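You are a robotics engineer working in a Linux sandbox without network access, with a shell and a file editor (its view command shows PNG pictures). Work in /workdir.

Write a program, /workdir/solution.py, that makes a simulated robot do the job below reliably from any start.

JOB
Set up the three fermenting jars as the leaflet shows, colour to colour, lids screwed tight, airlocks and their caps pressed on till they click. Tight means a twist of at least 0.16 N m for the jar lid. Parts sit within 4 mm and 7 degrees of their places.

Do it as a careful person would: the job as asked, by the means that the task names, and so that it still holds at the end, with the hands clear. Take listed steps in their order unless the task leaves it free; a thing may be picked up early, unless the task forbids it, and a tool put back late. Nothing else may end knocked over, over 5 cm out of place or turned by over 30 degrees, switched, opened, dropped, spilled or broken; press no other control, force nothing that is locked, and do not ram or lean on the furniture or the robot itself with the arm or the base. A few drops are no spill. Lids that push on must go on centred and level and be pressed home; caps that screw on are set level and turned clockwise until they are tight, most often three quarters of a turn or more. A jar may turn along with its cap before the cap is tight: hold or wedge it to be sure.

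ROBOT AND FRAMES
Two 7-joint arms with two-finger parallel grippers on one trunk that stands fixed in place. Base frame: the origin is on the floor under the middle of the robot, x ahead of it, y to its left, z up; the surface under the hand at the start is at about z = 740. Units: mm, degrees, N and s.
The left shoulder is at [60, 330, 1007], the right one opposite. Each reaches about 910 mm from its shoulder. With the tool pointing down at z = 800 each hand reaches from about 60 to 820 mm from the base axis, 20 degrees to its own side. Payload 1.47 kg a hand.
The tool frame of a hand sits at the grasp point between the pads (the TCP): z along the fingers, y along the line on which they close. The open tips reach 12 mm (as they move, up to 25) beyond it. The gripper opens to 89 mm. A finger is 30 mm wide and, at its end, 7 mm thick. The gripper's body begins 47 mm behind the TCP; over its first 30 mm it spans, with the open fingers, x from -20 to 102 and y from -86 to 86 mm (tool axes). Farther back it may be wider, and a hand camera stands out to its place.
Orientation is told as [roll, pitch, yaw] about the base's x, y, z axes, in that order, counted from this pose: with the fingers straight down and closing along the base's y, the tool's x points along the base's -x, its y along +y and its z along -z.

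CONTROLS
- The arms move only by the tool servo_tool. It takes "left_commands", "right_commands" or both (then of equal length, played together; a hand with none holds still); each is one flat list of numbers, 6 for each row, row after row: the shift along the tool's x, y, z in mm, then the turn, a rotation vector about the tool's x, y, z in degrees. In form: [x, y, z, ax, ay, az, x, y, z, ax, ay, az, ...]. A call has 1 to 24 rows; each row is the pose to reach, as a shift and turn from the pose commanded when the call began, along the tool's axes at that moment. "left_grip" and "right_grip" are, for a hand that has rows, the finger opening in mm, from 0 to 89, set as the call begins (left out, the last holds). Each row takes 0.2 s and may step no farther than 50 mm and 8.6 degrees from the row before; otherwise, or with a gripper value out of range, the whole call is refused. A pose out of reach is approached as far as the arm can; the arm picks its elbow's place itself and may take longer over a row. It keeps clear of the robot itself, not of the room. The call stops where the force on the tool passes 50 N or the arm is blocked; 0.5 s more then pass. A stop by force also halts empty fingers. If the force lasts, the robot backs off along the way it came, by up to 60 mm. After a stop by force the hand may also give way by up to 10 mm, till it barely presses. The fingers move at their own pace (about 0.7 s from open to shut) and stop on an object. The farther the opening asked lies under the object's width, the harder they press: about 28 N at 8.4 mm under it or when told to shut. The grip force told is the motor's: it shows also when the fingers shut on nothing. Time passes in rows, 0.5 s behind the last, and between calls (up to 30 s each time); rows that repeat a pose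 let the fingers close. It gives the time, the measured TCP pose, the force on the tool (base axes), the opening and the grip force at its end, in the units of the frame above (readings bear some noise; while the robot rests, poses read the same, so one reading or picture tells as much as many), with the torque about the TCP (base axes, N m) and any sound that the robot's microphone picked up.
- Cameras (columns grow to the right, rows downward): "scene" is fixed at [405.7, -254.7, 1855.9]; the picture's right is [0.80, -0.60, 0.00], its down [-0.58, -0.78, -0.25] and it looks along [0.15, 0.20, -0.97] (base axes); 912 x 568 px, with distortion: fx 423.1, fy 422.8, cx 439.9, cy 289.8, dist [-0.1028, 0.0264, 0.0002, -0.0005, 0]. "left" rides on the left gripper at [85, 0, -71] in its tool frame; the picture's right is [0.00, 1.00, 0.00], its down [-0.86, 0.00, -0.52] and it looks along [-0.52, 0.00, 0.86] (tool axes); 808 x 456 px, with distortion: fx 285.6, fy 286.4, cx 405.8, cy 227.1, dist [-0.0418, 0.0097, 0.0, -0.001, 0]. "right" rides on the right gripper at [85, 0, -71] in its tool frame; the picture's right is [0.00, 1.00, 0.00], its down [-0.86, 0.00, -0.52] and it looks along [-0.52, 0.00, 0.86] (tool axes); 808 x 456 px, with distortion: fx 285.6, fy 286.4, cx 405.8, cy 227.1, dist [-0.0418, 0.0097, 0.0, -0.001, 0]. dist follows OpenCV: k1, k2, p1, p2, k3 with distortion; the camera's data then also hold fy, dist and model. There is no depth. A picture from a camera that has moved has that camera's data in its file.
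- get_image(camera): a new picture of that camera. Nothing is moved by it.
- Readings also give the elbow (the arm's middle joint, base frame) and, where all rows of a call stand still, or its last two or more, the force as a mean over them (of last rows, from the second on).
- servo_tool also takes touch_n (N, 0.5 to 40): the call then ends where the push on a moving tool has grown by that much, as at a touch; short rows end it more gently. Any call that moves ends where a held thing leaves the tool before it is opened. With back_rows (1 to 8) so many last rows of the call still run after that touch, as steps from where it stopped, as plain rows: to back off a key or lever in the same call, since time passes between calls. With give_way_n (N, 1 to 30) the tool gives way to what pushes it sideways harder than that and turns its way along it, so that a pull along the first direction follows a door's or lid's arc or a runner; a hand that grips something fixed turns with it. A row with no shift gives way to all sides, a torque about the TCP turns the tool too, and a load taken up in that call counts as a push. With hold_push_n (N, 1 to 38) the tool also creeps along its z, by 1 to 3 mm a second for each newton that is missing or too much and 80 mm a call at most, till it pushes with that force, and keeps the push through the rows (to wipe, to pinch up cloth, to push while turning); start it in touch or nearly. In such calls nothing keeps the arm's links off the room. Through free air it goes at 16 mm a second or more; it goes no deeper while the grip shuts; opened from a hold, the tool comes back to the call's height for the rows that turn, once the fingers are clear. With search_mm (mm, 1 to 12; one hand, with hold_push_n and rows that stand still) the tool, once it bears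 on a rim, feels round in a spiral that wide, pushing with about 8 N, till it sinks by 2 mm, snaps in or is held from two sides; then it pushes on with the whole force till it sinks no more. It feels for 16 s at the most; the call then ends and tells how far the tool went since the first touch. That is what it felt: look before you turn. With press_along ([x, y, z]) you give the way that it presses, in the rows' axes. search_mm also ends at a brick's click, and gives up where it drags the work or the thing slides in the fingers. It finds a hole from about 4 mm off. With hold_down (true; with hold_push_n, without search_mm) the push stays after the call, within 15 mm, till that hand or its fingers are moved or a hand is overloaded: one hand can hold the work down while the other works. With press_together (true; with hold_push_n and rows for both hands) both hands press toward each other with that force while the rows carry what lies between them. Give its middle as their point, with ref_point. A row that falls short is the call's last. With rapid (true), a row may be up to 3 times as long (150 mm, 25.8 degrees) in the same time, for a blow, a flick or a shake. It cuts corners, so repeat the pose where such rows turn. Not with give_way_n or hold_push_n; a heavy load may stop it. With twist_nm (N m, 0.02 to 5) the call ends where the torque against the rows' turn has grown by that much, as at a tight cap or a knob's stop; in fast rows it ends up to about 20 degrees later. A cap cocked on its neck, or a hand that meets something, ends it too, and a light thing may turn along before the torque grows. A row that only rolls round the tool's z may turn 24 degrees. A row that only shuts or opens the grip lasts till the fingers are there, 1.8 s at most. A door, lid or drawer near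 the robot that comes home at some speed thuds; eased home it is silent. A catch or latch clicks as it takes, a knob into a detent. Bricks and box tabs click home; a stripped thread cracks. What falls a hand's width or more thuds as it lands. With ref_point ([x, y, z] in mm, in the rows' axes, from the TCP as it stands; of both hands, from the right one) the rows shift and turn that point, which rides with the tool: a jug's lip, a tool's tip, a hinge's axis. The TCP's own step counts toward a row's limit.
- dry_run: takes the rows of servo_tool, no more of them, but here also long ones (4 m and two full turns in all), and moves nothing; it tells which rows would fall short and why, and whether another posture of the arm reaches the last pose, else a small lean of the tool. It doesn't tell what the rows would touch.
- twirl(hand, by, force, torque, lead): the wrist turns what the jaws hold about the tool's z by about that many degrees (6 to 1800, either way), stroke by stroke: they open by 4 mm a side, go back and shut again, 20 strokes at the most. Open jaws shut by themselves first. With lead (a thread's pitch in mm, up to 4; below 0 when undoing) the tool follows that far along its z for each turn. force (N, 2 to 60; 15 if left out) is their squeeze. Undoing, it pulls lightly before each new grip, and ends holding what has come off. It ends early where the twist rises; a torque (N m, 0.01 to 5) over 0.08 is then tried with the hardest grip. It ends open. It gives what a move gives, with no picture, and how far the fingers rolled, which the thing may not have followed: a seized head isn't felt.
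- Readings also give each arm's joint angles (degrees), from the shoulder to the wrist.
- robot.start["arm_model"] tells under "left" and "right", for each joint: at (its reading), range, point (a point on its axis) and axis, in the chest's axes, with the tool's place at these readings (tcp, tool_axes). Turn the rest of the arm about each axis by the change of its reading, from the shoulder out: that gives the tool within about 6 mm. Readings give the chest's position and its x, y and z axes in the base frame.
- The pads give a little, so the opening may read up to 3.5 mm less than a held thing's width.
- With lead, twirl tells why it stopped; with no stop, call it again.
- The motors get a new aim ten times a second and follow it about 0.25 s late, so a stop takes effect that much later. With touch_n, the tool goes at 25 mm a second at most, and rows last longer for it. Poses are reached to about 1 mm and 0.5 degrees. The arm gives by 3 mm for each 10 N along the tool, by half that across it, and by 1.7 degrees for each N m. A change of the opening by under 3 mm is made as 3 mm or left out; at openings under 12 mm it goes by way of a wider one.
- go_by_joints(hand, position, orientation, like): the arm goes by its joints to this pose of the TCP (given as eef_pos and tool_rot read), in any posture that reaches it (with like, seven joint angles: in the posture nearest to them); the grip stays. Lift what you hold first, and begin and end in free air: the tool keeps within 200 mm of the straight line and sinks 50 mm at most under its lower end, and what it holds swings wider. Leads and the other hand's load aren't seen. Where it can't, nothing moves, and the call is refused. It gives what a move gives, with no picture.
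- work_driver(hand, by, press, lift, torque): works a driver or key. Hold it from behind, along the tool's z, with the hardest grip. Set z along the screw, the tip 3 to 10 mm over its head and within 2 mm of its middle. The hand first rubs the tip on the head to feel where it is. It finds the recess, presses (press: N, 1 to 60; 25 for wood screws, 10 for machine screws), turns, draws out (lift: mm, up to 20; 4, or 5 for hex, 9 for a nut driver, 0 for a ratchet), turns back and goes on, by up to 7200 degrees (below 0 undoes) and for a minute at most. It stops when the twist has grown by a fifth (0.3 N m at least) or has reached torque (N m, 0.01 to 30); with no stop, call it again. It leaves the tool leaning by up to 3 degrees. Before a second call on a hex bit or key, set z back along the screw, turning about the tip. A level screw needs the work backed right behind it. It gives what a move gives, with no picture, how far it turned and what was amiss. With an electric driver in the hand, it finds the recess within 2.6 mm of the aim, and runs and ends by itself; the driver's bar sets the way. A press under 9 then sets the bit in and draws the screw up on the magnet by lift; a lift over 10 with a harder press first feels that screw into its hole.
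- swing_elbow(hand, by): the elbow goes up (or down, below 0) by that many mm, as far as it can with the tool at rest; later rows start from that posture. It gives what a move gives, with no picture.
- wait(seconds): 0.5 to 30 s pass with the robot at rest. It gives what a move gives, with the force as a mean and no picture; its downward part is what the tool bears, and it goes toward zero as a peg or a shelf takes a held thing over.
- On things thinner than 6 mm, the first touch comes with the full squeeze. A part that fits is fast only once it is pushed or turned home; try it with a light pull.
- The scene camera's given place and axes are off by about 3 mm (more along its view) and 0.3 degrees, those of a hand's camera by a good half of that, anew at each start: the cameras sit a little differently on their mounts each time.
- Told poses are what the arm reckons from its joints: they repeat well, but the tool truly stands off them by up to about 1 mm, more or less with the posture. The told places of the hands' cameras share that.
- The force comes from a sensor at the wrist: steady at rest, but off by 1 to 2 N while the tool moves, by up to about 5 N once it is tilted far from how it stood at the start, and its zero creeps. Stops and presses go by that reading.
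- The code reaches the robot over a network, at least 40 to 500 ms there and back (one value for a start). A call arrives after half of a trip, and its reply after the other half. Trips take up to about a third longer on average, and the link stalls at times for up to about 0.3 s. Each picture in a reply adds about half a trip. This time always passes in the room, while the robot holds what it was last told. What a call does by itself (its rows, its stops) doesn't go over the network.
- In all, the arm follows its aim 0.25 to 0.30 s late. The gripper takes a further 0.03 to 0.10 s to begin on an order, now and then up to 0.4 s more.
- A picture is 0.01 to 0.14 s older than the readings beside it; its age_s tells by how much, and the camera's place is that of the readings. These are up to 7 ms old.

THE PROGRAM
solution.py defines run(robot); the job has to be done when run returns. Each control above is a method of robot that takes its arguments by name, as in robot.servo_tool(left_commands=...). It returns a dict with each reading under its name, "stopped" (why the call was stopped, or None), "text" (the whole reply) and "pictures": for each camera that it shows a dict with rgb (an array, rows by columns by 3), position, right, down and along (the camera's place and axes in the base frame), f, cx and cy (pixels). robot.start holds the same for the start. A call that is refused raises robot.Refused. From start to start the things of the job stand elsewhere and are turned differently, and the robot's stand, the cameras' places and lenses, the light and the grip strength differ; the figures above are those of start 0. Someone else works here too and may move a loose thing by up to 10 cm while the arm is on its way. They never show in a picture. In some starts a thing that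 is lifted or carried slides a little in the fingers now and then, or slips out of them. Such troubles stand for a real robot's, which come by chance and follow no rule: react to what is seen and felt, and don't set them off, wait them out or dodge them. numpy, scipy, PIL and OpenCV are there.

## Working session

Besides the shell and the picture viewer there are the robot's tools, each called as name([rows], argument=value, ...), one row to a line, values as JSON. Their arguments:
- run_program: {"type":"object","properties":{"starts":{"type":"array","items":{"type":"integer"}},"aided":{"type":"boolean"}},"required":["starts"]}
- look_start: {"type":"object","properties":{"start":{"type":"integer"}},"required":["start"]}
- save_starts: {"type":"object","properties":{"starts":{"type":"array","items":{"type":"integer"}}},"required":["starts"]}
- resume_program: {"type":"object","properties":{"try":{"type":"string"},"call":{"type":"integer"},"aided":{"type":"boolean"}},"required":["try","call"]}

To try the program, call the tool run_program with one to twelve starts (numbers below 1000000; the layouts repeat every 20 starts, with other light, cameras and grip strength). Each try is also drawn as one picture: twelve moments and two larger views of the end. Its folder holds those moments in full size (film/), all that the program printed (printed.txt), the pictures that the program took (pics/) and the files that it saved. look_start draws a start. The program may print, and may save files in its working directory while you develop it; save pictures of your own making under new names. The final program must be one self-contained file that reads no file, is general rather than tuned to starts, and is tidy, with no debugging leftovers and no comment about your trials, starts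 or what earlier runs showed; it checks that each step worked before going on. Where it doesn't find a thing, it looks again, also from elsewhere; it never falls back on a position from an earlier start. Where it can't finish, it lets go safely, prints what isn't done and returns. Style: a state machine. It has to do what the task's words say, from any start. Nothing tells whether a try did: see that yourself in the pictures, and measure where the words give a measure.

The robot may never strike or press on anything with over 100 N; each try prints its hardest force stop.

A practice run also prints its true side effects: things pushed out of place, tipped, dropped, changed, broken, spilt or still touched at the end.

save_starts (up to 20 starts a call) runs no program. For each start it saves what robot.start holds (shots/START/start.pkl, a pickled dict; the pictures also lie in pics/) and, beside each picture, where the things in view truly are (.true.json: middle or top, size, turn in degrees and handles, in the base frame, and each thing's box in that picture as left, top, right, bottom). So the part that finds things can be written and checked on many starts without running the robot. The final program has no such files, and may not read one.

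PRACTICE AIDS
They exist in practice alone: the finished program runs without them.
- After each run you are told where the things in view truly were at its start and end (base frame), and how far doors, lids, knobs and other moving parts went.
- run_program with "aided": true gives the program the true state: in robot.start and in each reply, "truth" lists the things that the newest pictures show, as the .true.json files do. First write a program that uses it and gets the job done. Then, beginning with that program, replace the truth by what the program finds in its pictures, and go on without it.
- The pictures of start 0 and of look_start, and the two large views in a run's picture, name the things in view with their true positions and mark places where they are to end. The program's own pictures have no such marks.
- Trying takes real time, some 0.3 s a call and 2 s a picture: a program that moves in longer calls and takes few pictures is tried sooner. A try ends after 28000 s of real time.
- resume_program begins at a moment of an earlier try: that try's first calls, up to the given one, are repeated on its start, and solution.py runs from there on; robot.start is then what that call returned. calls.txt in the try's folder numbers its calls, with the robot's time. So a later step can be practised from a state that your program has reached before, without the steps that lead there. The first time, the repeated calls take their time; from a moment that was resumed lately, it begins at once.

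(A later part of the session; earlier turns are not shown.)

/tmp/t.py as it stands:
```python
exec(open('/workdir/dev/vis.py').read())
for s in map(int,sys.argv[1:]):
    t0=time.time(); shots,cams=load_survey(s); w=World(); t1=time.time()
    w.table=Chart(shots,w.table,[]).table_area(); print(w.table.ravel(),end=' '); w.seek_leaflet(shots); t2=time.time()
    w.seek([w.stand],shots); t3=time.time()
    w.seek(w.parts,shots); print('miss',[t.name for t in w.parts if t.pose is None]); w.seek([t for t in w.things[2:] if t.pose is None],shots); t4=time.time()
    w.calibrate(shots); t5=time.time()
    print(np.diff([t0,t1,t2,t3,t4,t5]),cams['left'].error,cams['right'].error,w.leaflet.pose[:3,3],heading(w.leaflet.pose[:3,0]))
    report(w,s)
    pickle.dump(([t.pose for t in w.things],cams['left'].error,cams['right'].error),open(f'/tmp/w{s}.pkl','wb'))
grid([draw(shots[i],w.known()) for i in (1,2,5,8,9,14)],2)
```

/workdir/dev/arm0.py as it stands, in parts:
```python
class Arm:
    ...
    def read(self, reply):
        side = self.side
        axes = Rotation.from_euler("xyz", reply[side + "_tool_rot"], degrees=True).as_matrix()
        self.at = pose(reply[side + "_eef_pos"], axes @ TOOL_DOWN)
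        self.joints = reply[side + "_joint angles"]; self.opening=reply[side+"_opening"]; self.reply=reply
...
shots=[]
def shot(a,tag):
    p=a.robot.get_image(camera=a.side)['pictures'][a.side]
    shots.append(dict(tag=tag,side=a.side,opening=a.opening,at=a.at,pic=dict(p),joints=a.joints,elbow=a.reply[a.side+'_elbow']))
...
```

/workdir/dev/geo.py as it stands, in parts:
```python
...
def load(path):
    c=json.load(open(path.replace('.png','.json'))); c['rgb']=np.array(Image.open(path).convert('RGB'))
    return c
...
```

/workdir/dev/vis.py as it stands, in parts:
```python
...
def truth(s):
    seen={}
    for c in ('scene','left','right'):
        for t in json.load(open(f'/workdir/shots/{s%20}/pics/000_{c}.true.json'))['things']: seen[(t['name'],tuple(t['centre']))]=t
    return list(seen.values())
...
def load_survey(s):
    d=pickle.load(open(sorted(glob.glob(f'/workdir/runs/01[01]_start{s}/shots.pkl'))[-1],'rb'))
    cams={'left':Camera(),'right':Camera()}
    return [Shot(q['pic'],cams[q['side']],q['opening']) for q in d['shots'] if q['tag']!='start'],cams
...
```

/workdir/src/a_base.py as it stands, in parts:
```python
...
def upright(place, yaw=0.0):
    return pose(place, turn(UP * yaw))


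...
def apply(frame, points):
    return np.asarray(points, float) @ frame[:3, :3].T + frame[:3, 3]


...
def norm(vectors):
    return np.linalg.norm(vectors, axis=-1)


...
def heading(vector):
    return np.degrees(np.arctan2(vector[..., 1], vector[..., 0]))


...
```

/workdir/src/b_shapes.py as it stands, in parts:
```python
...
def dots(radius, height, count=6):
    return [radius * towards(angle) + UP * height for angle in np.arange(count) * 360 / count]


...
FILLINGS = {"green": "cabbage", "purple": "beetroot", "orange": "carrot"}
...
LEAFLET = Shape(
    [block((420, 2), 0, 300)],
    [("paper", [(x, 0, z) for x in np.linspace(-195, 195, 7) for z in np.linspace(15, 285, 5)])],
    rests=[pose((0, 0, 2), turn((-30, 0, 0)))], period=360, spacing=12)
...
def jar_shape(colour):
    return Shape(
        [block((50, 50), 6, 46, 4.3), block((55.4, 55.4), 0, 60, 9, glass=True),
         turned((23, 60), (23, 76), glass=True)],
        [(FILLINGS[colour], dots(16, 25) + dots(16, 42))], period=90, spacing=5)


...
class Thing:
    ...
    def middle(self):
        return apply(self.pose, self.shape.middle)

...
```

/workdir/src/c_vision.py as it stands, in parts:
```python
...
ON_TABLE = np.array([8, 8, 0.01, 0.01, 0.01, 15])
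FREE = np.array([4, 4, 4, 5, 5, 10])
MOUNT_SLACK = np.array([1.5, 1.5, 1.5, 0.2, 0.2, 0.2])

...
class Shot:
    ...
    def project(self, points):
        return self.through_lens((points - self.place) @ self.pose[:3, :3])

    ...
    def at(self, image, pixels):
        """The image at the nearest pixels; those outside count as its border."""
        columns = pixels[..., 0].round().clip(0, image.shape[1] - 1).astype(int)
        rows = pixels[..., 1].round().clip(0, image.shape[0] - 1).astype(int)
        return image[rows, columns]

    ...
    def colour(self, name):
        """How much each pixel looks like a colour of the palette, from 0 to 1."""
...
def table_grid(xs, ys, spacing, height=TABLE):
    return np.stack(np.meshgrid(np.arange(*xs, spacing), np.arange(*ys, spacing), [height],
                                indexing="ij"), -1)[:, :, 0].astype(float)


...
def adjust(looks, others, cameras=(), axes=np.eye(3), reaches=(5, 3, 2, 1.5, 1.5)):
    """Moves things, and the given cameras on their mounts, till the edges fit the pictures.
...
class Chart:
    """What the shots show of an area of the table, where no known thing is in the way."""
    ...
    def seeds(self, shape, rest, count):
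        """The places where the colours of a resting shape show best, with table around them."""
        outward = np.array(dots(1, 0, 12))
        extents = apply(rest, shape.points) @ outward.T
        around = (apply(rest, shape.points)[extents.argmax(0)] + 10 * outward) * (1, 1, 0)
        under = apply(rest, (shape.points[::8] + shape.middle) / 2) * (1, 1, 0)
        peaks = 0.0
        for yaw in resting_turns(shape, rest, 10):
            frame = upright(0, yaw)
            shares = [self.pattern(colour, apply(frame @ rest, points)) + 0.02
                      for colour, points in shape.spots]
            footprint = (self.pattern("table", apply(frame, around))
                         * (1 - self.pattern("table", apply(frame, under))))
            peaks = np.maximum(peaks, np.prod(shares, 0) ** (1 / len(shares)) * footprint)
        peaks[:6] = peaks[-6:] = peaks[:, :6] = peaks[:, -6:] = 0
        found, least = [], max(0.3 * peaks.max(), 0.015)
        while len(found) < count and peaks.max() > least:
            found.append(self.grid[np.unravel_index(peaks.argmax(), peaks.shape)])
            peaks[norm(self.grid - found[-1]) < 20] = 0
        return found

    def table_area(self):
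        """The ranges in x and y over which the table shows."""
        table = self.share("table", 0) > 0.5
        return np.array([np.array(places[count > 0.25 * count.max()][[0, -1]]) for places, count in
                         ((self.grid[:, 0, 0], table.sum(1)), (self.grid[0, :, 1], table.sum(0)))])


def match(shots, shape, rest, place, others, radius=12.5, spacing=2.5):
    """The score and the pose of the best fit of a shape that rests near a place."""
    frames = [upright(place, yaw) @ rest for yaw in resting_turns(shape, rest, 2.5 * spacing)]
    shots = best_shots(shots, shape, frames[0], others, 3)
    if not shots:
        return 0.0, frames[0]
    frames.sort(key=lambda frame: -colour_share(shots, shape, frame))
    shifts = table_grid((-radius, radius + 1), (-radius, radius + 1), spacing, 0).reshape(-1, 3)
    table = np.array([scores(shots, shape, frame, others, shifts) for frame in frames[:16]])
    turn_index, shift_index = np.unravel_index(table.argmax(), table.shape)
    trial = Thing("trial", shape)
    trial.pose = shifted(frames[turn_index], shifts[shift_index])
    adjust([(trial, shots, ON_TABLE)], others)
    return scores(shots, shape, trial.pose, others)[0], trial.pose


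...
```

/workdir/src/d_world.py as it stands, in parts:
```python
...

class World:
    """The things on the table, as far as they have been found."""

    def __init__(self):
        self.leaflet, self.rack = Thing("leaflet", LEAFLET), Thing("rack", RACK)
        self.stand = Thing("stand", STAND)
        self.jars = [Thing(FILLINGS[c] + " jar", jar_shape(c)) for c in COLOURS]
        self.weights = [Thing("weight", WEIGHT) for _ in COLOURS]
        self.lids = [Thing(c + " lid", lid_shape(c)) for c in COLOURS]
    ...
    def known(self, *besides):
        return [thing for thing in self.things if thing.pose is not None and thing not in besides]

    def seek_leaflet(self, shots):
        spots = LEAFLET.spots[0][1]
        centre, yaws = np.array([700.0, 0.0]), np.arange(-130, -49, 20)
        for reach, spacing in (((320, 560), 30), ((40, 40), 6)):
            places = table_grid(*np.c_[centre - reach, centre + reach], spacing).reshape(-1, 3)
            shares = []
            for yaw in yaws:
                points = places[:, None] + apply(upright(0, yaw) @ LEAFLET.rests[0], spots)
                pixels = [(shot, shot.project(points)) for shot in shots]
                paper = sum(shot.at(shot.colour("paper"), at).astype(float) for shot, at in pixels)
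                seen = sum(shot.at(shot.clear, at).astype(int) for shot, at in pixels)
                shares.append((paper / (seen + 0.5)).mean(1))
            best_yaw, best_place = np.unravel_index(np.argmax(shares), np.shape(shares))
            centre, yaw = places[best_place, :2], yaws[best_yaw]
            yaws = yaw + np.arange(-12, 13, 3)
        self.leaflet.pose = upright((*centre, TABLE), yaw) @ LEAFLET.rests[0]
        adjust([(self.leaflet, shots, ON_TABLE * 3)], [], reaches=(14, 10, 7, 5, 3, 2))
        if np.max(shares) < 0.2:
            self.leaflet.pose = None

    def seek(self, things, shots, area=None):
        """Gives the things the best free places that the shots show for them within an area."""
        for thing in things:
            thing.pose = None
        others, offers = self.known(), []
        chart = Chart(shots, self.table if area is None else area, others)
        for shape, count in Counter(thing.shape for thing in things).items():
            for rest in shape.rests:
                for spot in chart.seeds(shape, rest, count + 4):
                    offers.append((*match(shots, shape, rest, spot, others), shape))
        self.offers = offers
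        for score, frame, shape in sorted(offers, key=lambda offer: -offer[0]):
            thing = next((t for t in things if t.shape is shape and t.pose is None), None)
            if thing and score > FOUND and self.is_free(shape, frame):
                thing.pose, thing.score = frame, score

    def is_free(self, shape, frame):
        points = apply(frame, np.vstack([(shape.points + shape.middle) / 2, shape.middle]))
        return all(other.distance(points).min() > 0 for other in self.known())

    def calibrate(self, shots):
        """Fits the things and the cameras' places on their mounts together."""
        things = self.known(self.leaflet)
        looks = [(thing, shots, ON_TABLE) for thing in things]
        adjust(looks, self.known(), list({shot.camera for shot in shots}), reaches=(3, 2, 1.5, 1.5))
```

View /tmp/s.png

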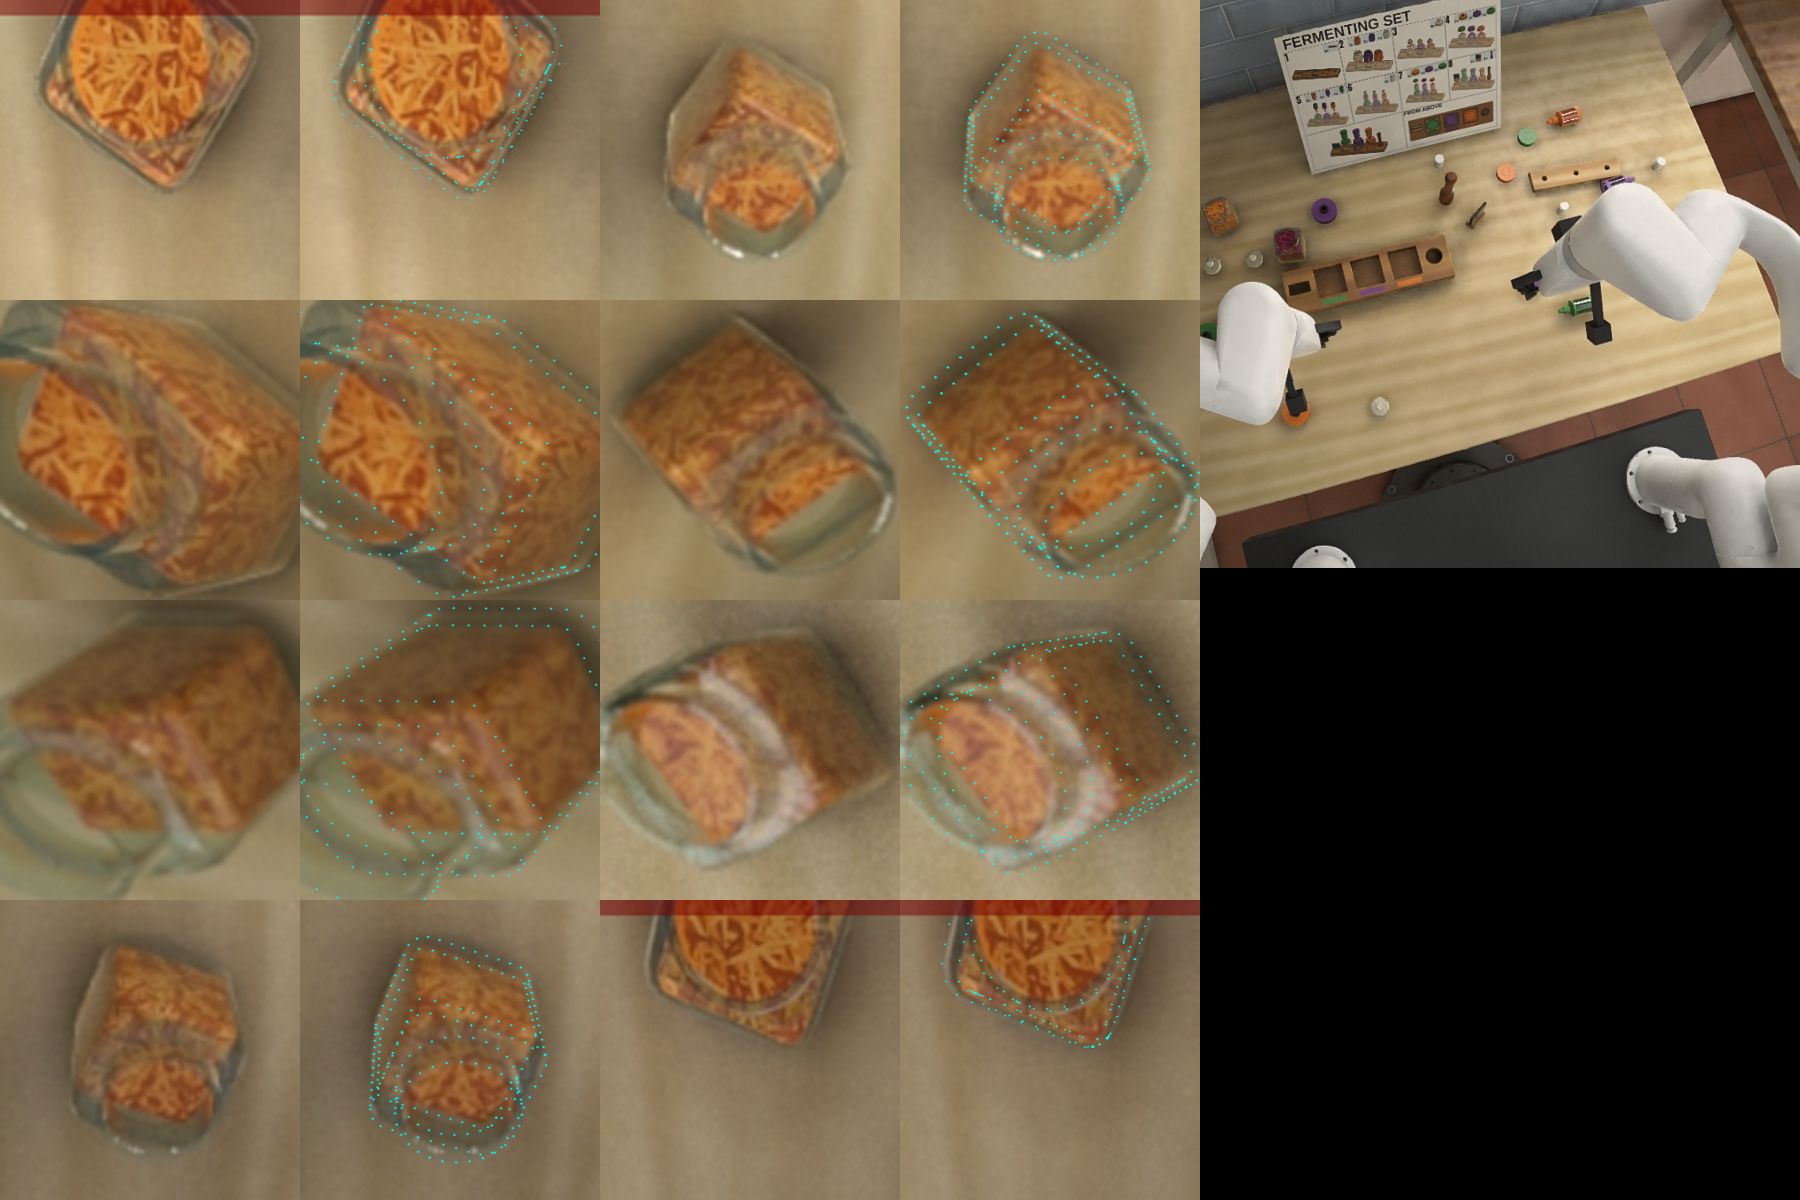

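```bash
cd /workdir; python - <<'E'
s=open('src/c_vision.py').read()
s=s.replace("(shape.points[::8] + shape.middle) / 2)","0.8 * shape.points[::8] + 0.2 * shape.middle)").replace("found[-1]) < 20]","found[-1]) < 16]").replace("radius=12.5","radius=15.0")
s=s.replace("np.array([1.5, 1.5, 1.5, 0.2, 0.2, 0.2])","np.array([1.5, 1.5, 3.0, 0.2, 0.2, 0.2])")
s+='''

def share_at(shots, colour, points):
    """How much of a colour the shots show at points, on average."""
    pixels = [(shot, shot.project(points)) for shot in shots]
    return (sum(shot.at(shot.colour(colour), at) for shot, at in pixels)
            / (0.5 + sum(shot.at(shot.clear, at).astype(int) for shot, at in pixels)))
'''
open('src/c_vision.py','w').write(s)
s=open('src/b_shapes.py').read()
s=s.replace("[(FILLINGS[colour], dots(16, 25) + dots(16, 42))]","[(FILLINGS[colour], list(itertools.product((-18, 18), (-18, 18), (14, 28, 42))))]")
open('src/b_shapes.py','w').write(s)
s=open('src/d_world.py').read()
a=s.index('    def seek_leaflet'); b=s.index('    def seek(')
s=s[:a]+'''    def seek_leaflet(self, shots):
        """Finds the leaning sheet as paper with bare table before its lower edge."""
        paper = apply(LEAFLET.rests[0], LEAFLET.spots[0][1])
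        before = [(x, -15, 0) for x in np.linspace(-200, 200, 9)]
        area, yaws = self.table, np.arange(-130, -49, 20)
        for spacing in (30, 6):
            places = table_grid(*area, spacing).reshape(-1, 1, 3)
            shares = [share_at(shots, "paper", places + apply(upright(0, yaw), paper)).mean(1)
                      * share_at(shots, "table", places + apply(upright(0, yaw), before)).mean(1)
                      for yaw in yaws]
            best_yaw, best_place = np.unravel_index(np.argmax(shares), np.shape(shares))
            place, yaw = places[best_place, 0], yaws[best_yaw]
            area, yaws = square(place, 45), yaw + np.arange(-12, 13, 3)
        if np.max(shares) > 0.12:
            self.leaflet.pose = upright(place, yaw) @ LEAFLET.rests[0]
            adjust([(self.leaflet, shots, ON_TABLE * 3)], [], reaches=(14, 10, 7, 5, 3, 2))
        self.leaflet.score = np.max(shares)

'''+s[b:]
s=s.replace('''class World:''','''def square(centre, reach):
    return np.array([(middle - reach, middle + reach) for middle in centre[:2]])


class World:''')
s=s.replace('''        """Fits the things and the cameras' places on their mounts together."""''','''        """Fits the things and a camera's place on its mount together."""''')
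s=s.replace("list({shot.camera for shot in shots}), reaches=(3, 2, 1.5, 1.5))","[shots[0].camera], reaches=(3, 3, 2, 2, 1.5, 1.5))")
open('src/d_world.py','w').write(s)
s=open('/tmp/t.py').read()
s=s.replace("w.calibrate(shots);","w.calibrate(shots[:8]); w.calibrate(shots[8:]);")
open('/tmp/t.py','w').write(s)
E
export OMP_NUM_THREADS=1; (python /tmp/t.py 0 1 2 3 4 > /tmp/o1 2>&1 &  python /tmp/t.py 5 6 7 8 9 > /tmp/o2 2>&1; wait); cat /tmp/o1 /tmp/o2 | sed -E 's/ (green|purple|orange|cabbage|beetroot|carrot) / /g; s/@[-0-9,]*//g; s/ (weight|lid|cap|bell):[^ ]*//g; s/^\[[^]]*\]//'
```

```text
 miss []
 [ 0.75  1.22 -0.59 -0.06  0.03 -0.12] [ 0.51  2.14  0.24 -0.01 -0.05  0.06] [860.52  10.77 742.02] -89.52013827625431
0 leaflet:0.39 stand:0.65/0.7 rack:0.54 jar:0.31/1.2 jar:0.35/2.9 jar:0.37/0.5 airlock:0.40/0.9 airlock:0.36 airlock:0.26 slate:0.41/1.5 tamper:0.40/0.7
 miss ['orange airlock']
 [-0.01  1.87  2.34  0.2   0.21  0.03] [ 0.96  1.21 -2.83 -0.13  0.14  0.01] [856.51 -46.04 741.98] -90.16120233923826
1 leaflet:0.46 stand:0.56/0.8 rack:0.40 jar:0.26/2.8 jar:0.34/1.3 jar:0.35/1.7 airlock:0.31/1.0 airlock:0.33 airlock:0.25 slate:0.33/1.2 tamper:0.43/0.6
 miss ['green airlock', 'purple airlock', 'orange airlock']
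 [ 0.32  1.59 -0.82 -0.03 -0.03  0.07] [ 1.35  0.63  0.76 -0.21  0.03 -0.1 ] [ 843.55 -152.7   742.  ] -85.1864412158362
2 leaflet:0.41 stand:0.65/0.5 rack:0.42 jar:0.38/1.4 jar:0.43/0.3 jar:0.42/0.7 airlock:0.28/0.7 airlock:0.29 airlock:0.28 slate:0.43/0.8 tamper:0.48/0.8
 miss ['orange cap']
 [-1.53 -0.99 -1.88  0.01 -0.03  0.02] [ 0.14  0.16  0.44 -0.24 -0.02  0.06] [845.74  30.69 742.01] -90.15069223959291
3 leaflet:0.42 stand:0.66/0.8 rack:0.57 jar:0.35/1.2 jar:0.35/0.3 jar:0.35/0.7 airlock:0.44/0.6 airlock:0.39 airlock:0.32 slate:0.50/0.4 tamper:0.45/0.6
 miss ['carrot jar', 'orange airlock']
 [-0.08  0.73 -0.33 -0.11  0.08  0.12] [-1.68 -0.23 -1.04 -0.22 -0.23  0.08] [850.39 -93.5  742.03] -87.23349904214501
4 leaflet:0.44 stand:0.66/0.7 rack:0.46 jar:0.41/1.2 jar:0.49/4.3 !!carrot jar MISSING airlock:0.35/0.7 airlock:0.31 airlock:0.36 slate:0.55/0.9 tamper:0.38/0.7 !!unmatched jar [763.0, 389.0, 778.0] !!unmatched jar [662.0, 436.0, 778.0]
 miss ['orange airlock']
 [-0.69 -0.92 -0.38 -0.04 -0.05 -0.05] [-1.59 -0.26  0.59 -0.04  0.3   0.02] [ 847.45 -133.44  742.04] -89.8348296723959
5 leaflet:0.42 stand:0.70/0.5 rack:0.62 jar:0.43/2.1 jar:0.48/1.2 jar:0.36/0.8 airlock:0.53/1.8 airlock:0.42 airlock:0.41 slate:0.52/1.7 tamper:0.48/1.1
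 miss ['green airlock']
 [-0.14  1.45  3.97  0.18  0.13 -0.03] [ 0.46 -0.59 -4.2  -0.06  0.14 -0.13] [ 858.77 -150.94  741.99] -90.6368943929891
6 leaflet:0.40 stand:0.60/1.2 rack:0.40 jar:0.38/1.1 jar:0.46/1.4 jar:0.31/0.3 airlock:0.45/1.1 airlock:0.32 airlock:0.31 slate:0.44/1.0 tamper:0.44/0.6 !!unmatched pickling weight [910.0, 251.0, 752.0]
 miss ['orange airlock']
 [ 0.69 -0.48  1.51  0.03  0.04  0.01] [ 0.17  2.07 -1.55 -0.19 -0.02  0.16] [859.93 -50.44 742.  ] -89.56362695330785
7 leaflet:0.40 stand:0.69/0.7 rack:0.41 jar:0.40/7.2 jar:0.41/4.2 jar:0.33/3.4 airlock:0.37/0.3 airlock:0.43 airlock:0.25 slate:0.50/0.1 tamper:0.44/0.3 !!unmatched jar [538.0, 434.0, 778.0] !!unmatched jar [598.0, 258.0, 778.0] !!unmatched pickling weight [755.0, 302.0, 752.0]
 miss []
 [ 0.08  1.31 -0.44 -0.12 -0.22  0.02] [ 0.13  0.26 -1.2  -0.06  0.02 -0.05] [828.1 -16.2 742. ] -85.43703628905924
8 leaflet:0.36 stand:0.74/0.4 rack:0.63 jar:0.37/0.3 jar:0.36/1.1 jar:0.38/3.9 airlock:0.51/0.6 airlock:0.39 airlock:0.46 slate:0.40/0.4 tamper:0.50/0.3
 miss ['carrot jar']
 [-1.07 -0.05 -2.05  0.01  0.09 -0.08] [-0.77  1.81 -1.69 -0.06 -0.07  0.1 ] [ 846.33 -103.4   742.03] -89.66298271214421
9 leaflet:0.43 stand:0.67/0.4 rack:0.58 jar:0.37/2.8 jar:0.44/1.8 !!carrot jar MISSING airlock:0.47/0.4 airlock:0.29 airlock:0.34 slate:0.49/0.3 tamper:0.44/0.9 !!unmatched jar [894.0, 243.0, 778.0]
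```

```bash
cd /workdir; cat > /tmp/u.py <<'E'
exec(open('/workdir/dev/vis.py').read())
for s in (4,9):
    shots,cams=load_survey(s); w=World(); w.table=Chart(shots,w.table,[]).table_area()
    P=pickle.load(open(f'/tmp/w{s}.pkl','rb'))
    for t,p in zip(w.things,P[0]): t.pose=p
    t=w.jars[2]; ch=Chart(shots,w.table,w.known()); print([q for q in truth(s) if q['name']=='carrot jar'][0]['centre'])
    for sp in ch.seeds(t.shape,np.eye(4),5):
        sc,f=match(shots,t.shape,np.eye(4),sp,w.known()); print('  ',sp,round(sc,2),f[:3,3],heading(f[:3,0]).round(),w.is_free(t.shape,f))
    print([(x.name,x.middle.round()) for x in w.known() if 'orange' in x.name])
E
python /tmp/u.py 0
```

```text
[662.0, 436.0, 778.0]
   [654. 440. 740.] 0.45 [661.21 437.65 740.  ] 56.0 True
   [674. 428. 740.] 0.45 [662.2  435.81 740.  ] 55.0 True
   [654. 424. 740.] 0.45 [661.65 437.07 740.  ] 57.0 True
   [666. 452. 740.] 0.45 [661.12 437.49 740.  ] 56.0 True
   [650. 456. 740.] 0.39 [662.37 441.08 740.  ] 52.0 True
[('orange lid', array([777.,  38., 751.])), ('orange airlock', array([ 457., -140.,  757.])), ('orange cap', array([ 561., -408.,  746.]))]
[894.0, 243.0, 778.0]
   [894. 244. 740.] 0.43 [893.2  243.83 740.  ] 48.0 True
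   [874. 228. 740.] 0.42 [891.12 243.7  740.  ] 46.0 True
   [870. 244. 740.] 0.3 [886.98 246.41 740.  ] 46.0 True
   [874. 260. 740.] 0.4 [890.61 244.53 740.  ] 47.0 True
   [870. 212. 740.] 0.1 [855.37 207.21 740.  ] 48.0 True
[('orange lid', array([706., 243., 751.])), ('orange airlock', array([714.,   3., 757.])), ('orange cap', array([ 747., -175.,  746.]))]
```

```bash
cd /workdir; cat > /tmp/u.py <<'E'
exec(open('/workdir/dev/vis.py').read())
for s in (9,):
    shots,cams=load_survey(s); w=World(); w.table=Chart(shots,w.table,[]).table_area(); w.seek_leaflet(shots); w.seek([w.stand],shots)
    w.seek(w.parts,shots); t=w.jars[2]
    for sc,f,sh in w.offers:
        if sh is t.shape: print(round(sc,2),f[:3,3],w.is_free(sh,f))
    print(t.pose)
    w.seek([t for t in w.things[2:] if t.pose is None],shots)
    for sc,f,sh in w.offers:
        if sh is t.shape: print(round(sc,2),f[:3,3],w.is_free(sh,f),[(o.name,o.middle) for o in w.known() if norm(o.middle-f[:3,3])<80])
    print(t.pose)
E
python /tmp/u.py 0
```

```text
0.17 [702.82 243.85 740.  ] True
0.09 [ 725.23 -407.58  740.  ] True
0.07 [ 717.01 -369.6   740.  ] True
0.07 [ 724.08 -286.61  740.  ] True
0.09 [ 725.35 -407.29  740.  ] True
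None
0.09 [ 725.23 -407.58  740.  ] True [('rack', array([ 724.59, -352.94,  747.75]))]
0.07 [ 717.15 -369.7   740.  ] True [('rack', array([ 724.59, -352.94,  747.75])), ('purple airlock', array([ 648.74, -377.73,  757.  ]))]
0.08 [ 727.47 -356.87  740.  ] True [('rack', array([ 724.59, -352.94,  747.75]))]
0.09 [ 725.23 -407.58  740.  ] True [('rack', array([ 724.59, -352.94,  747.75]))]
0.07 [ 724.08 -286.61  740.  ] True [('rack', array([ 724.59, -352.94,  747.75]))]
None
```

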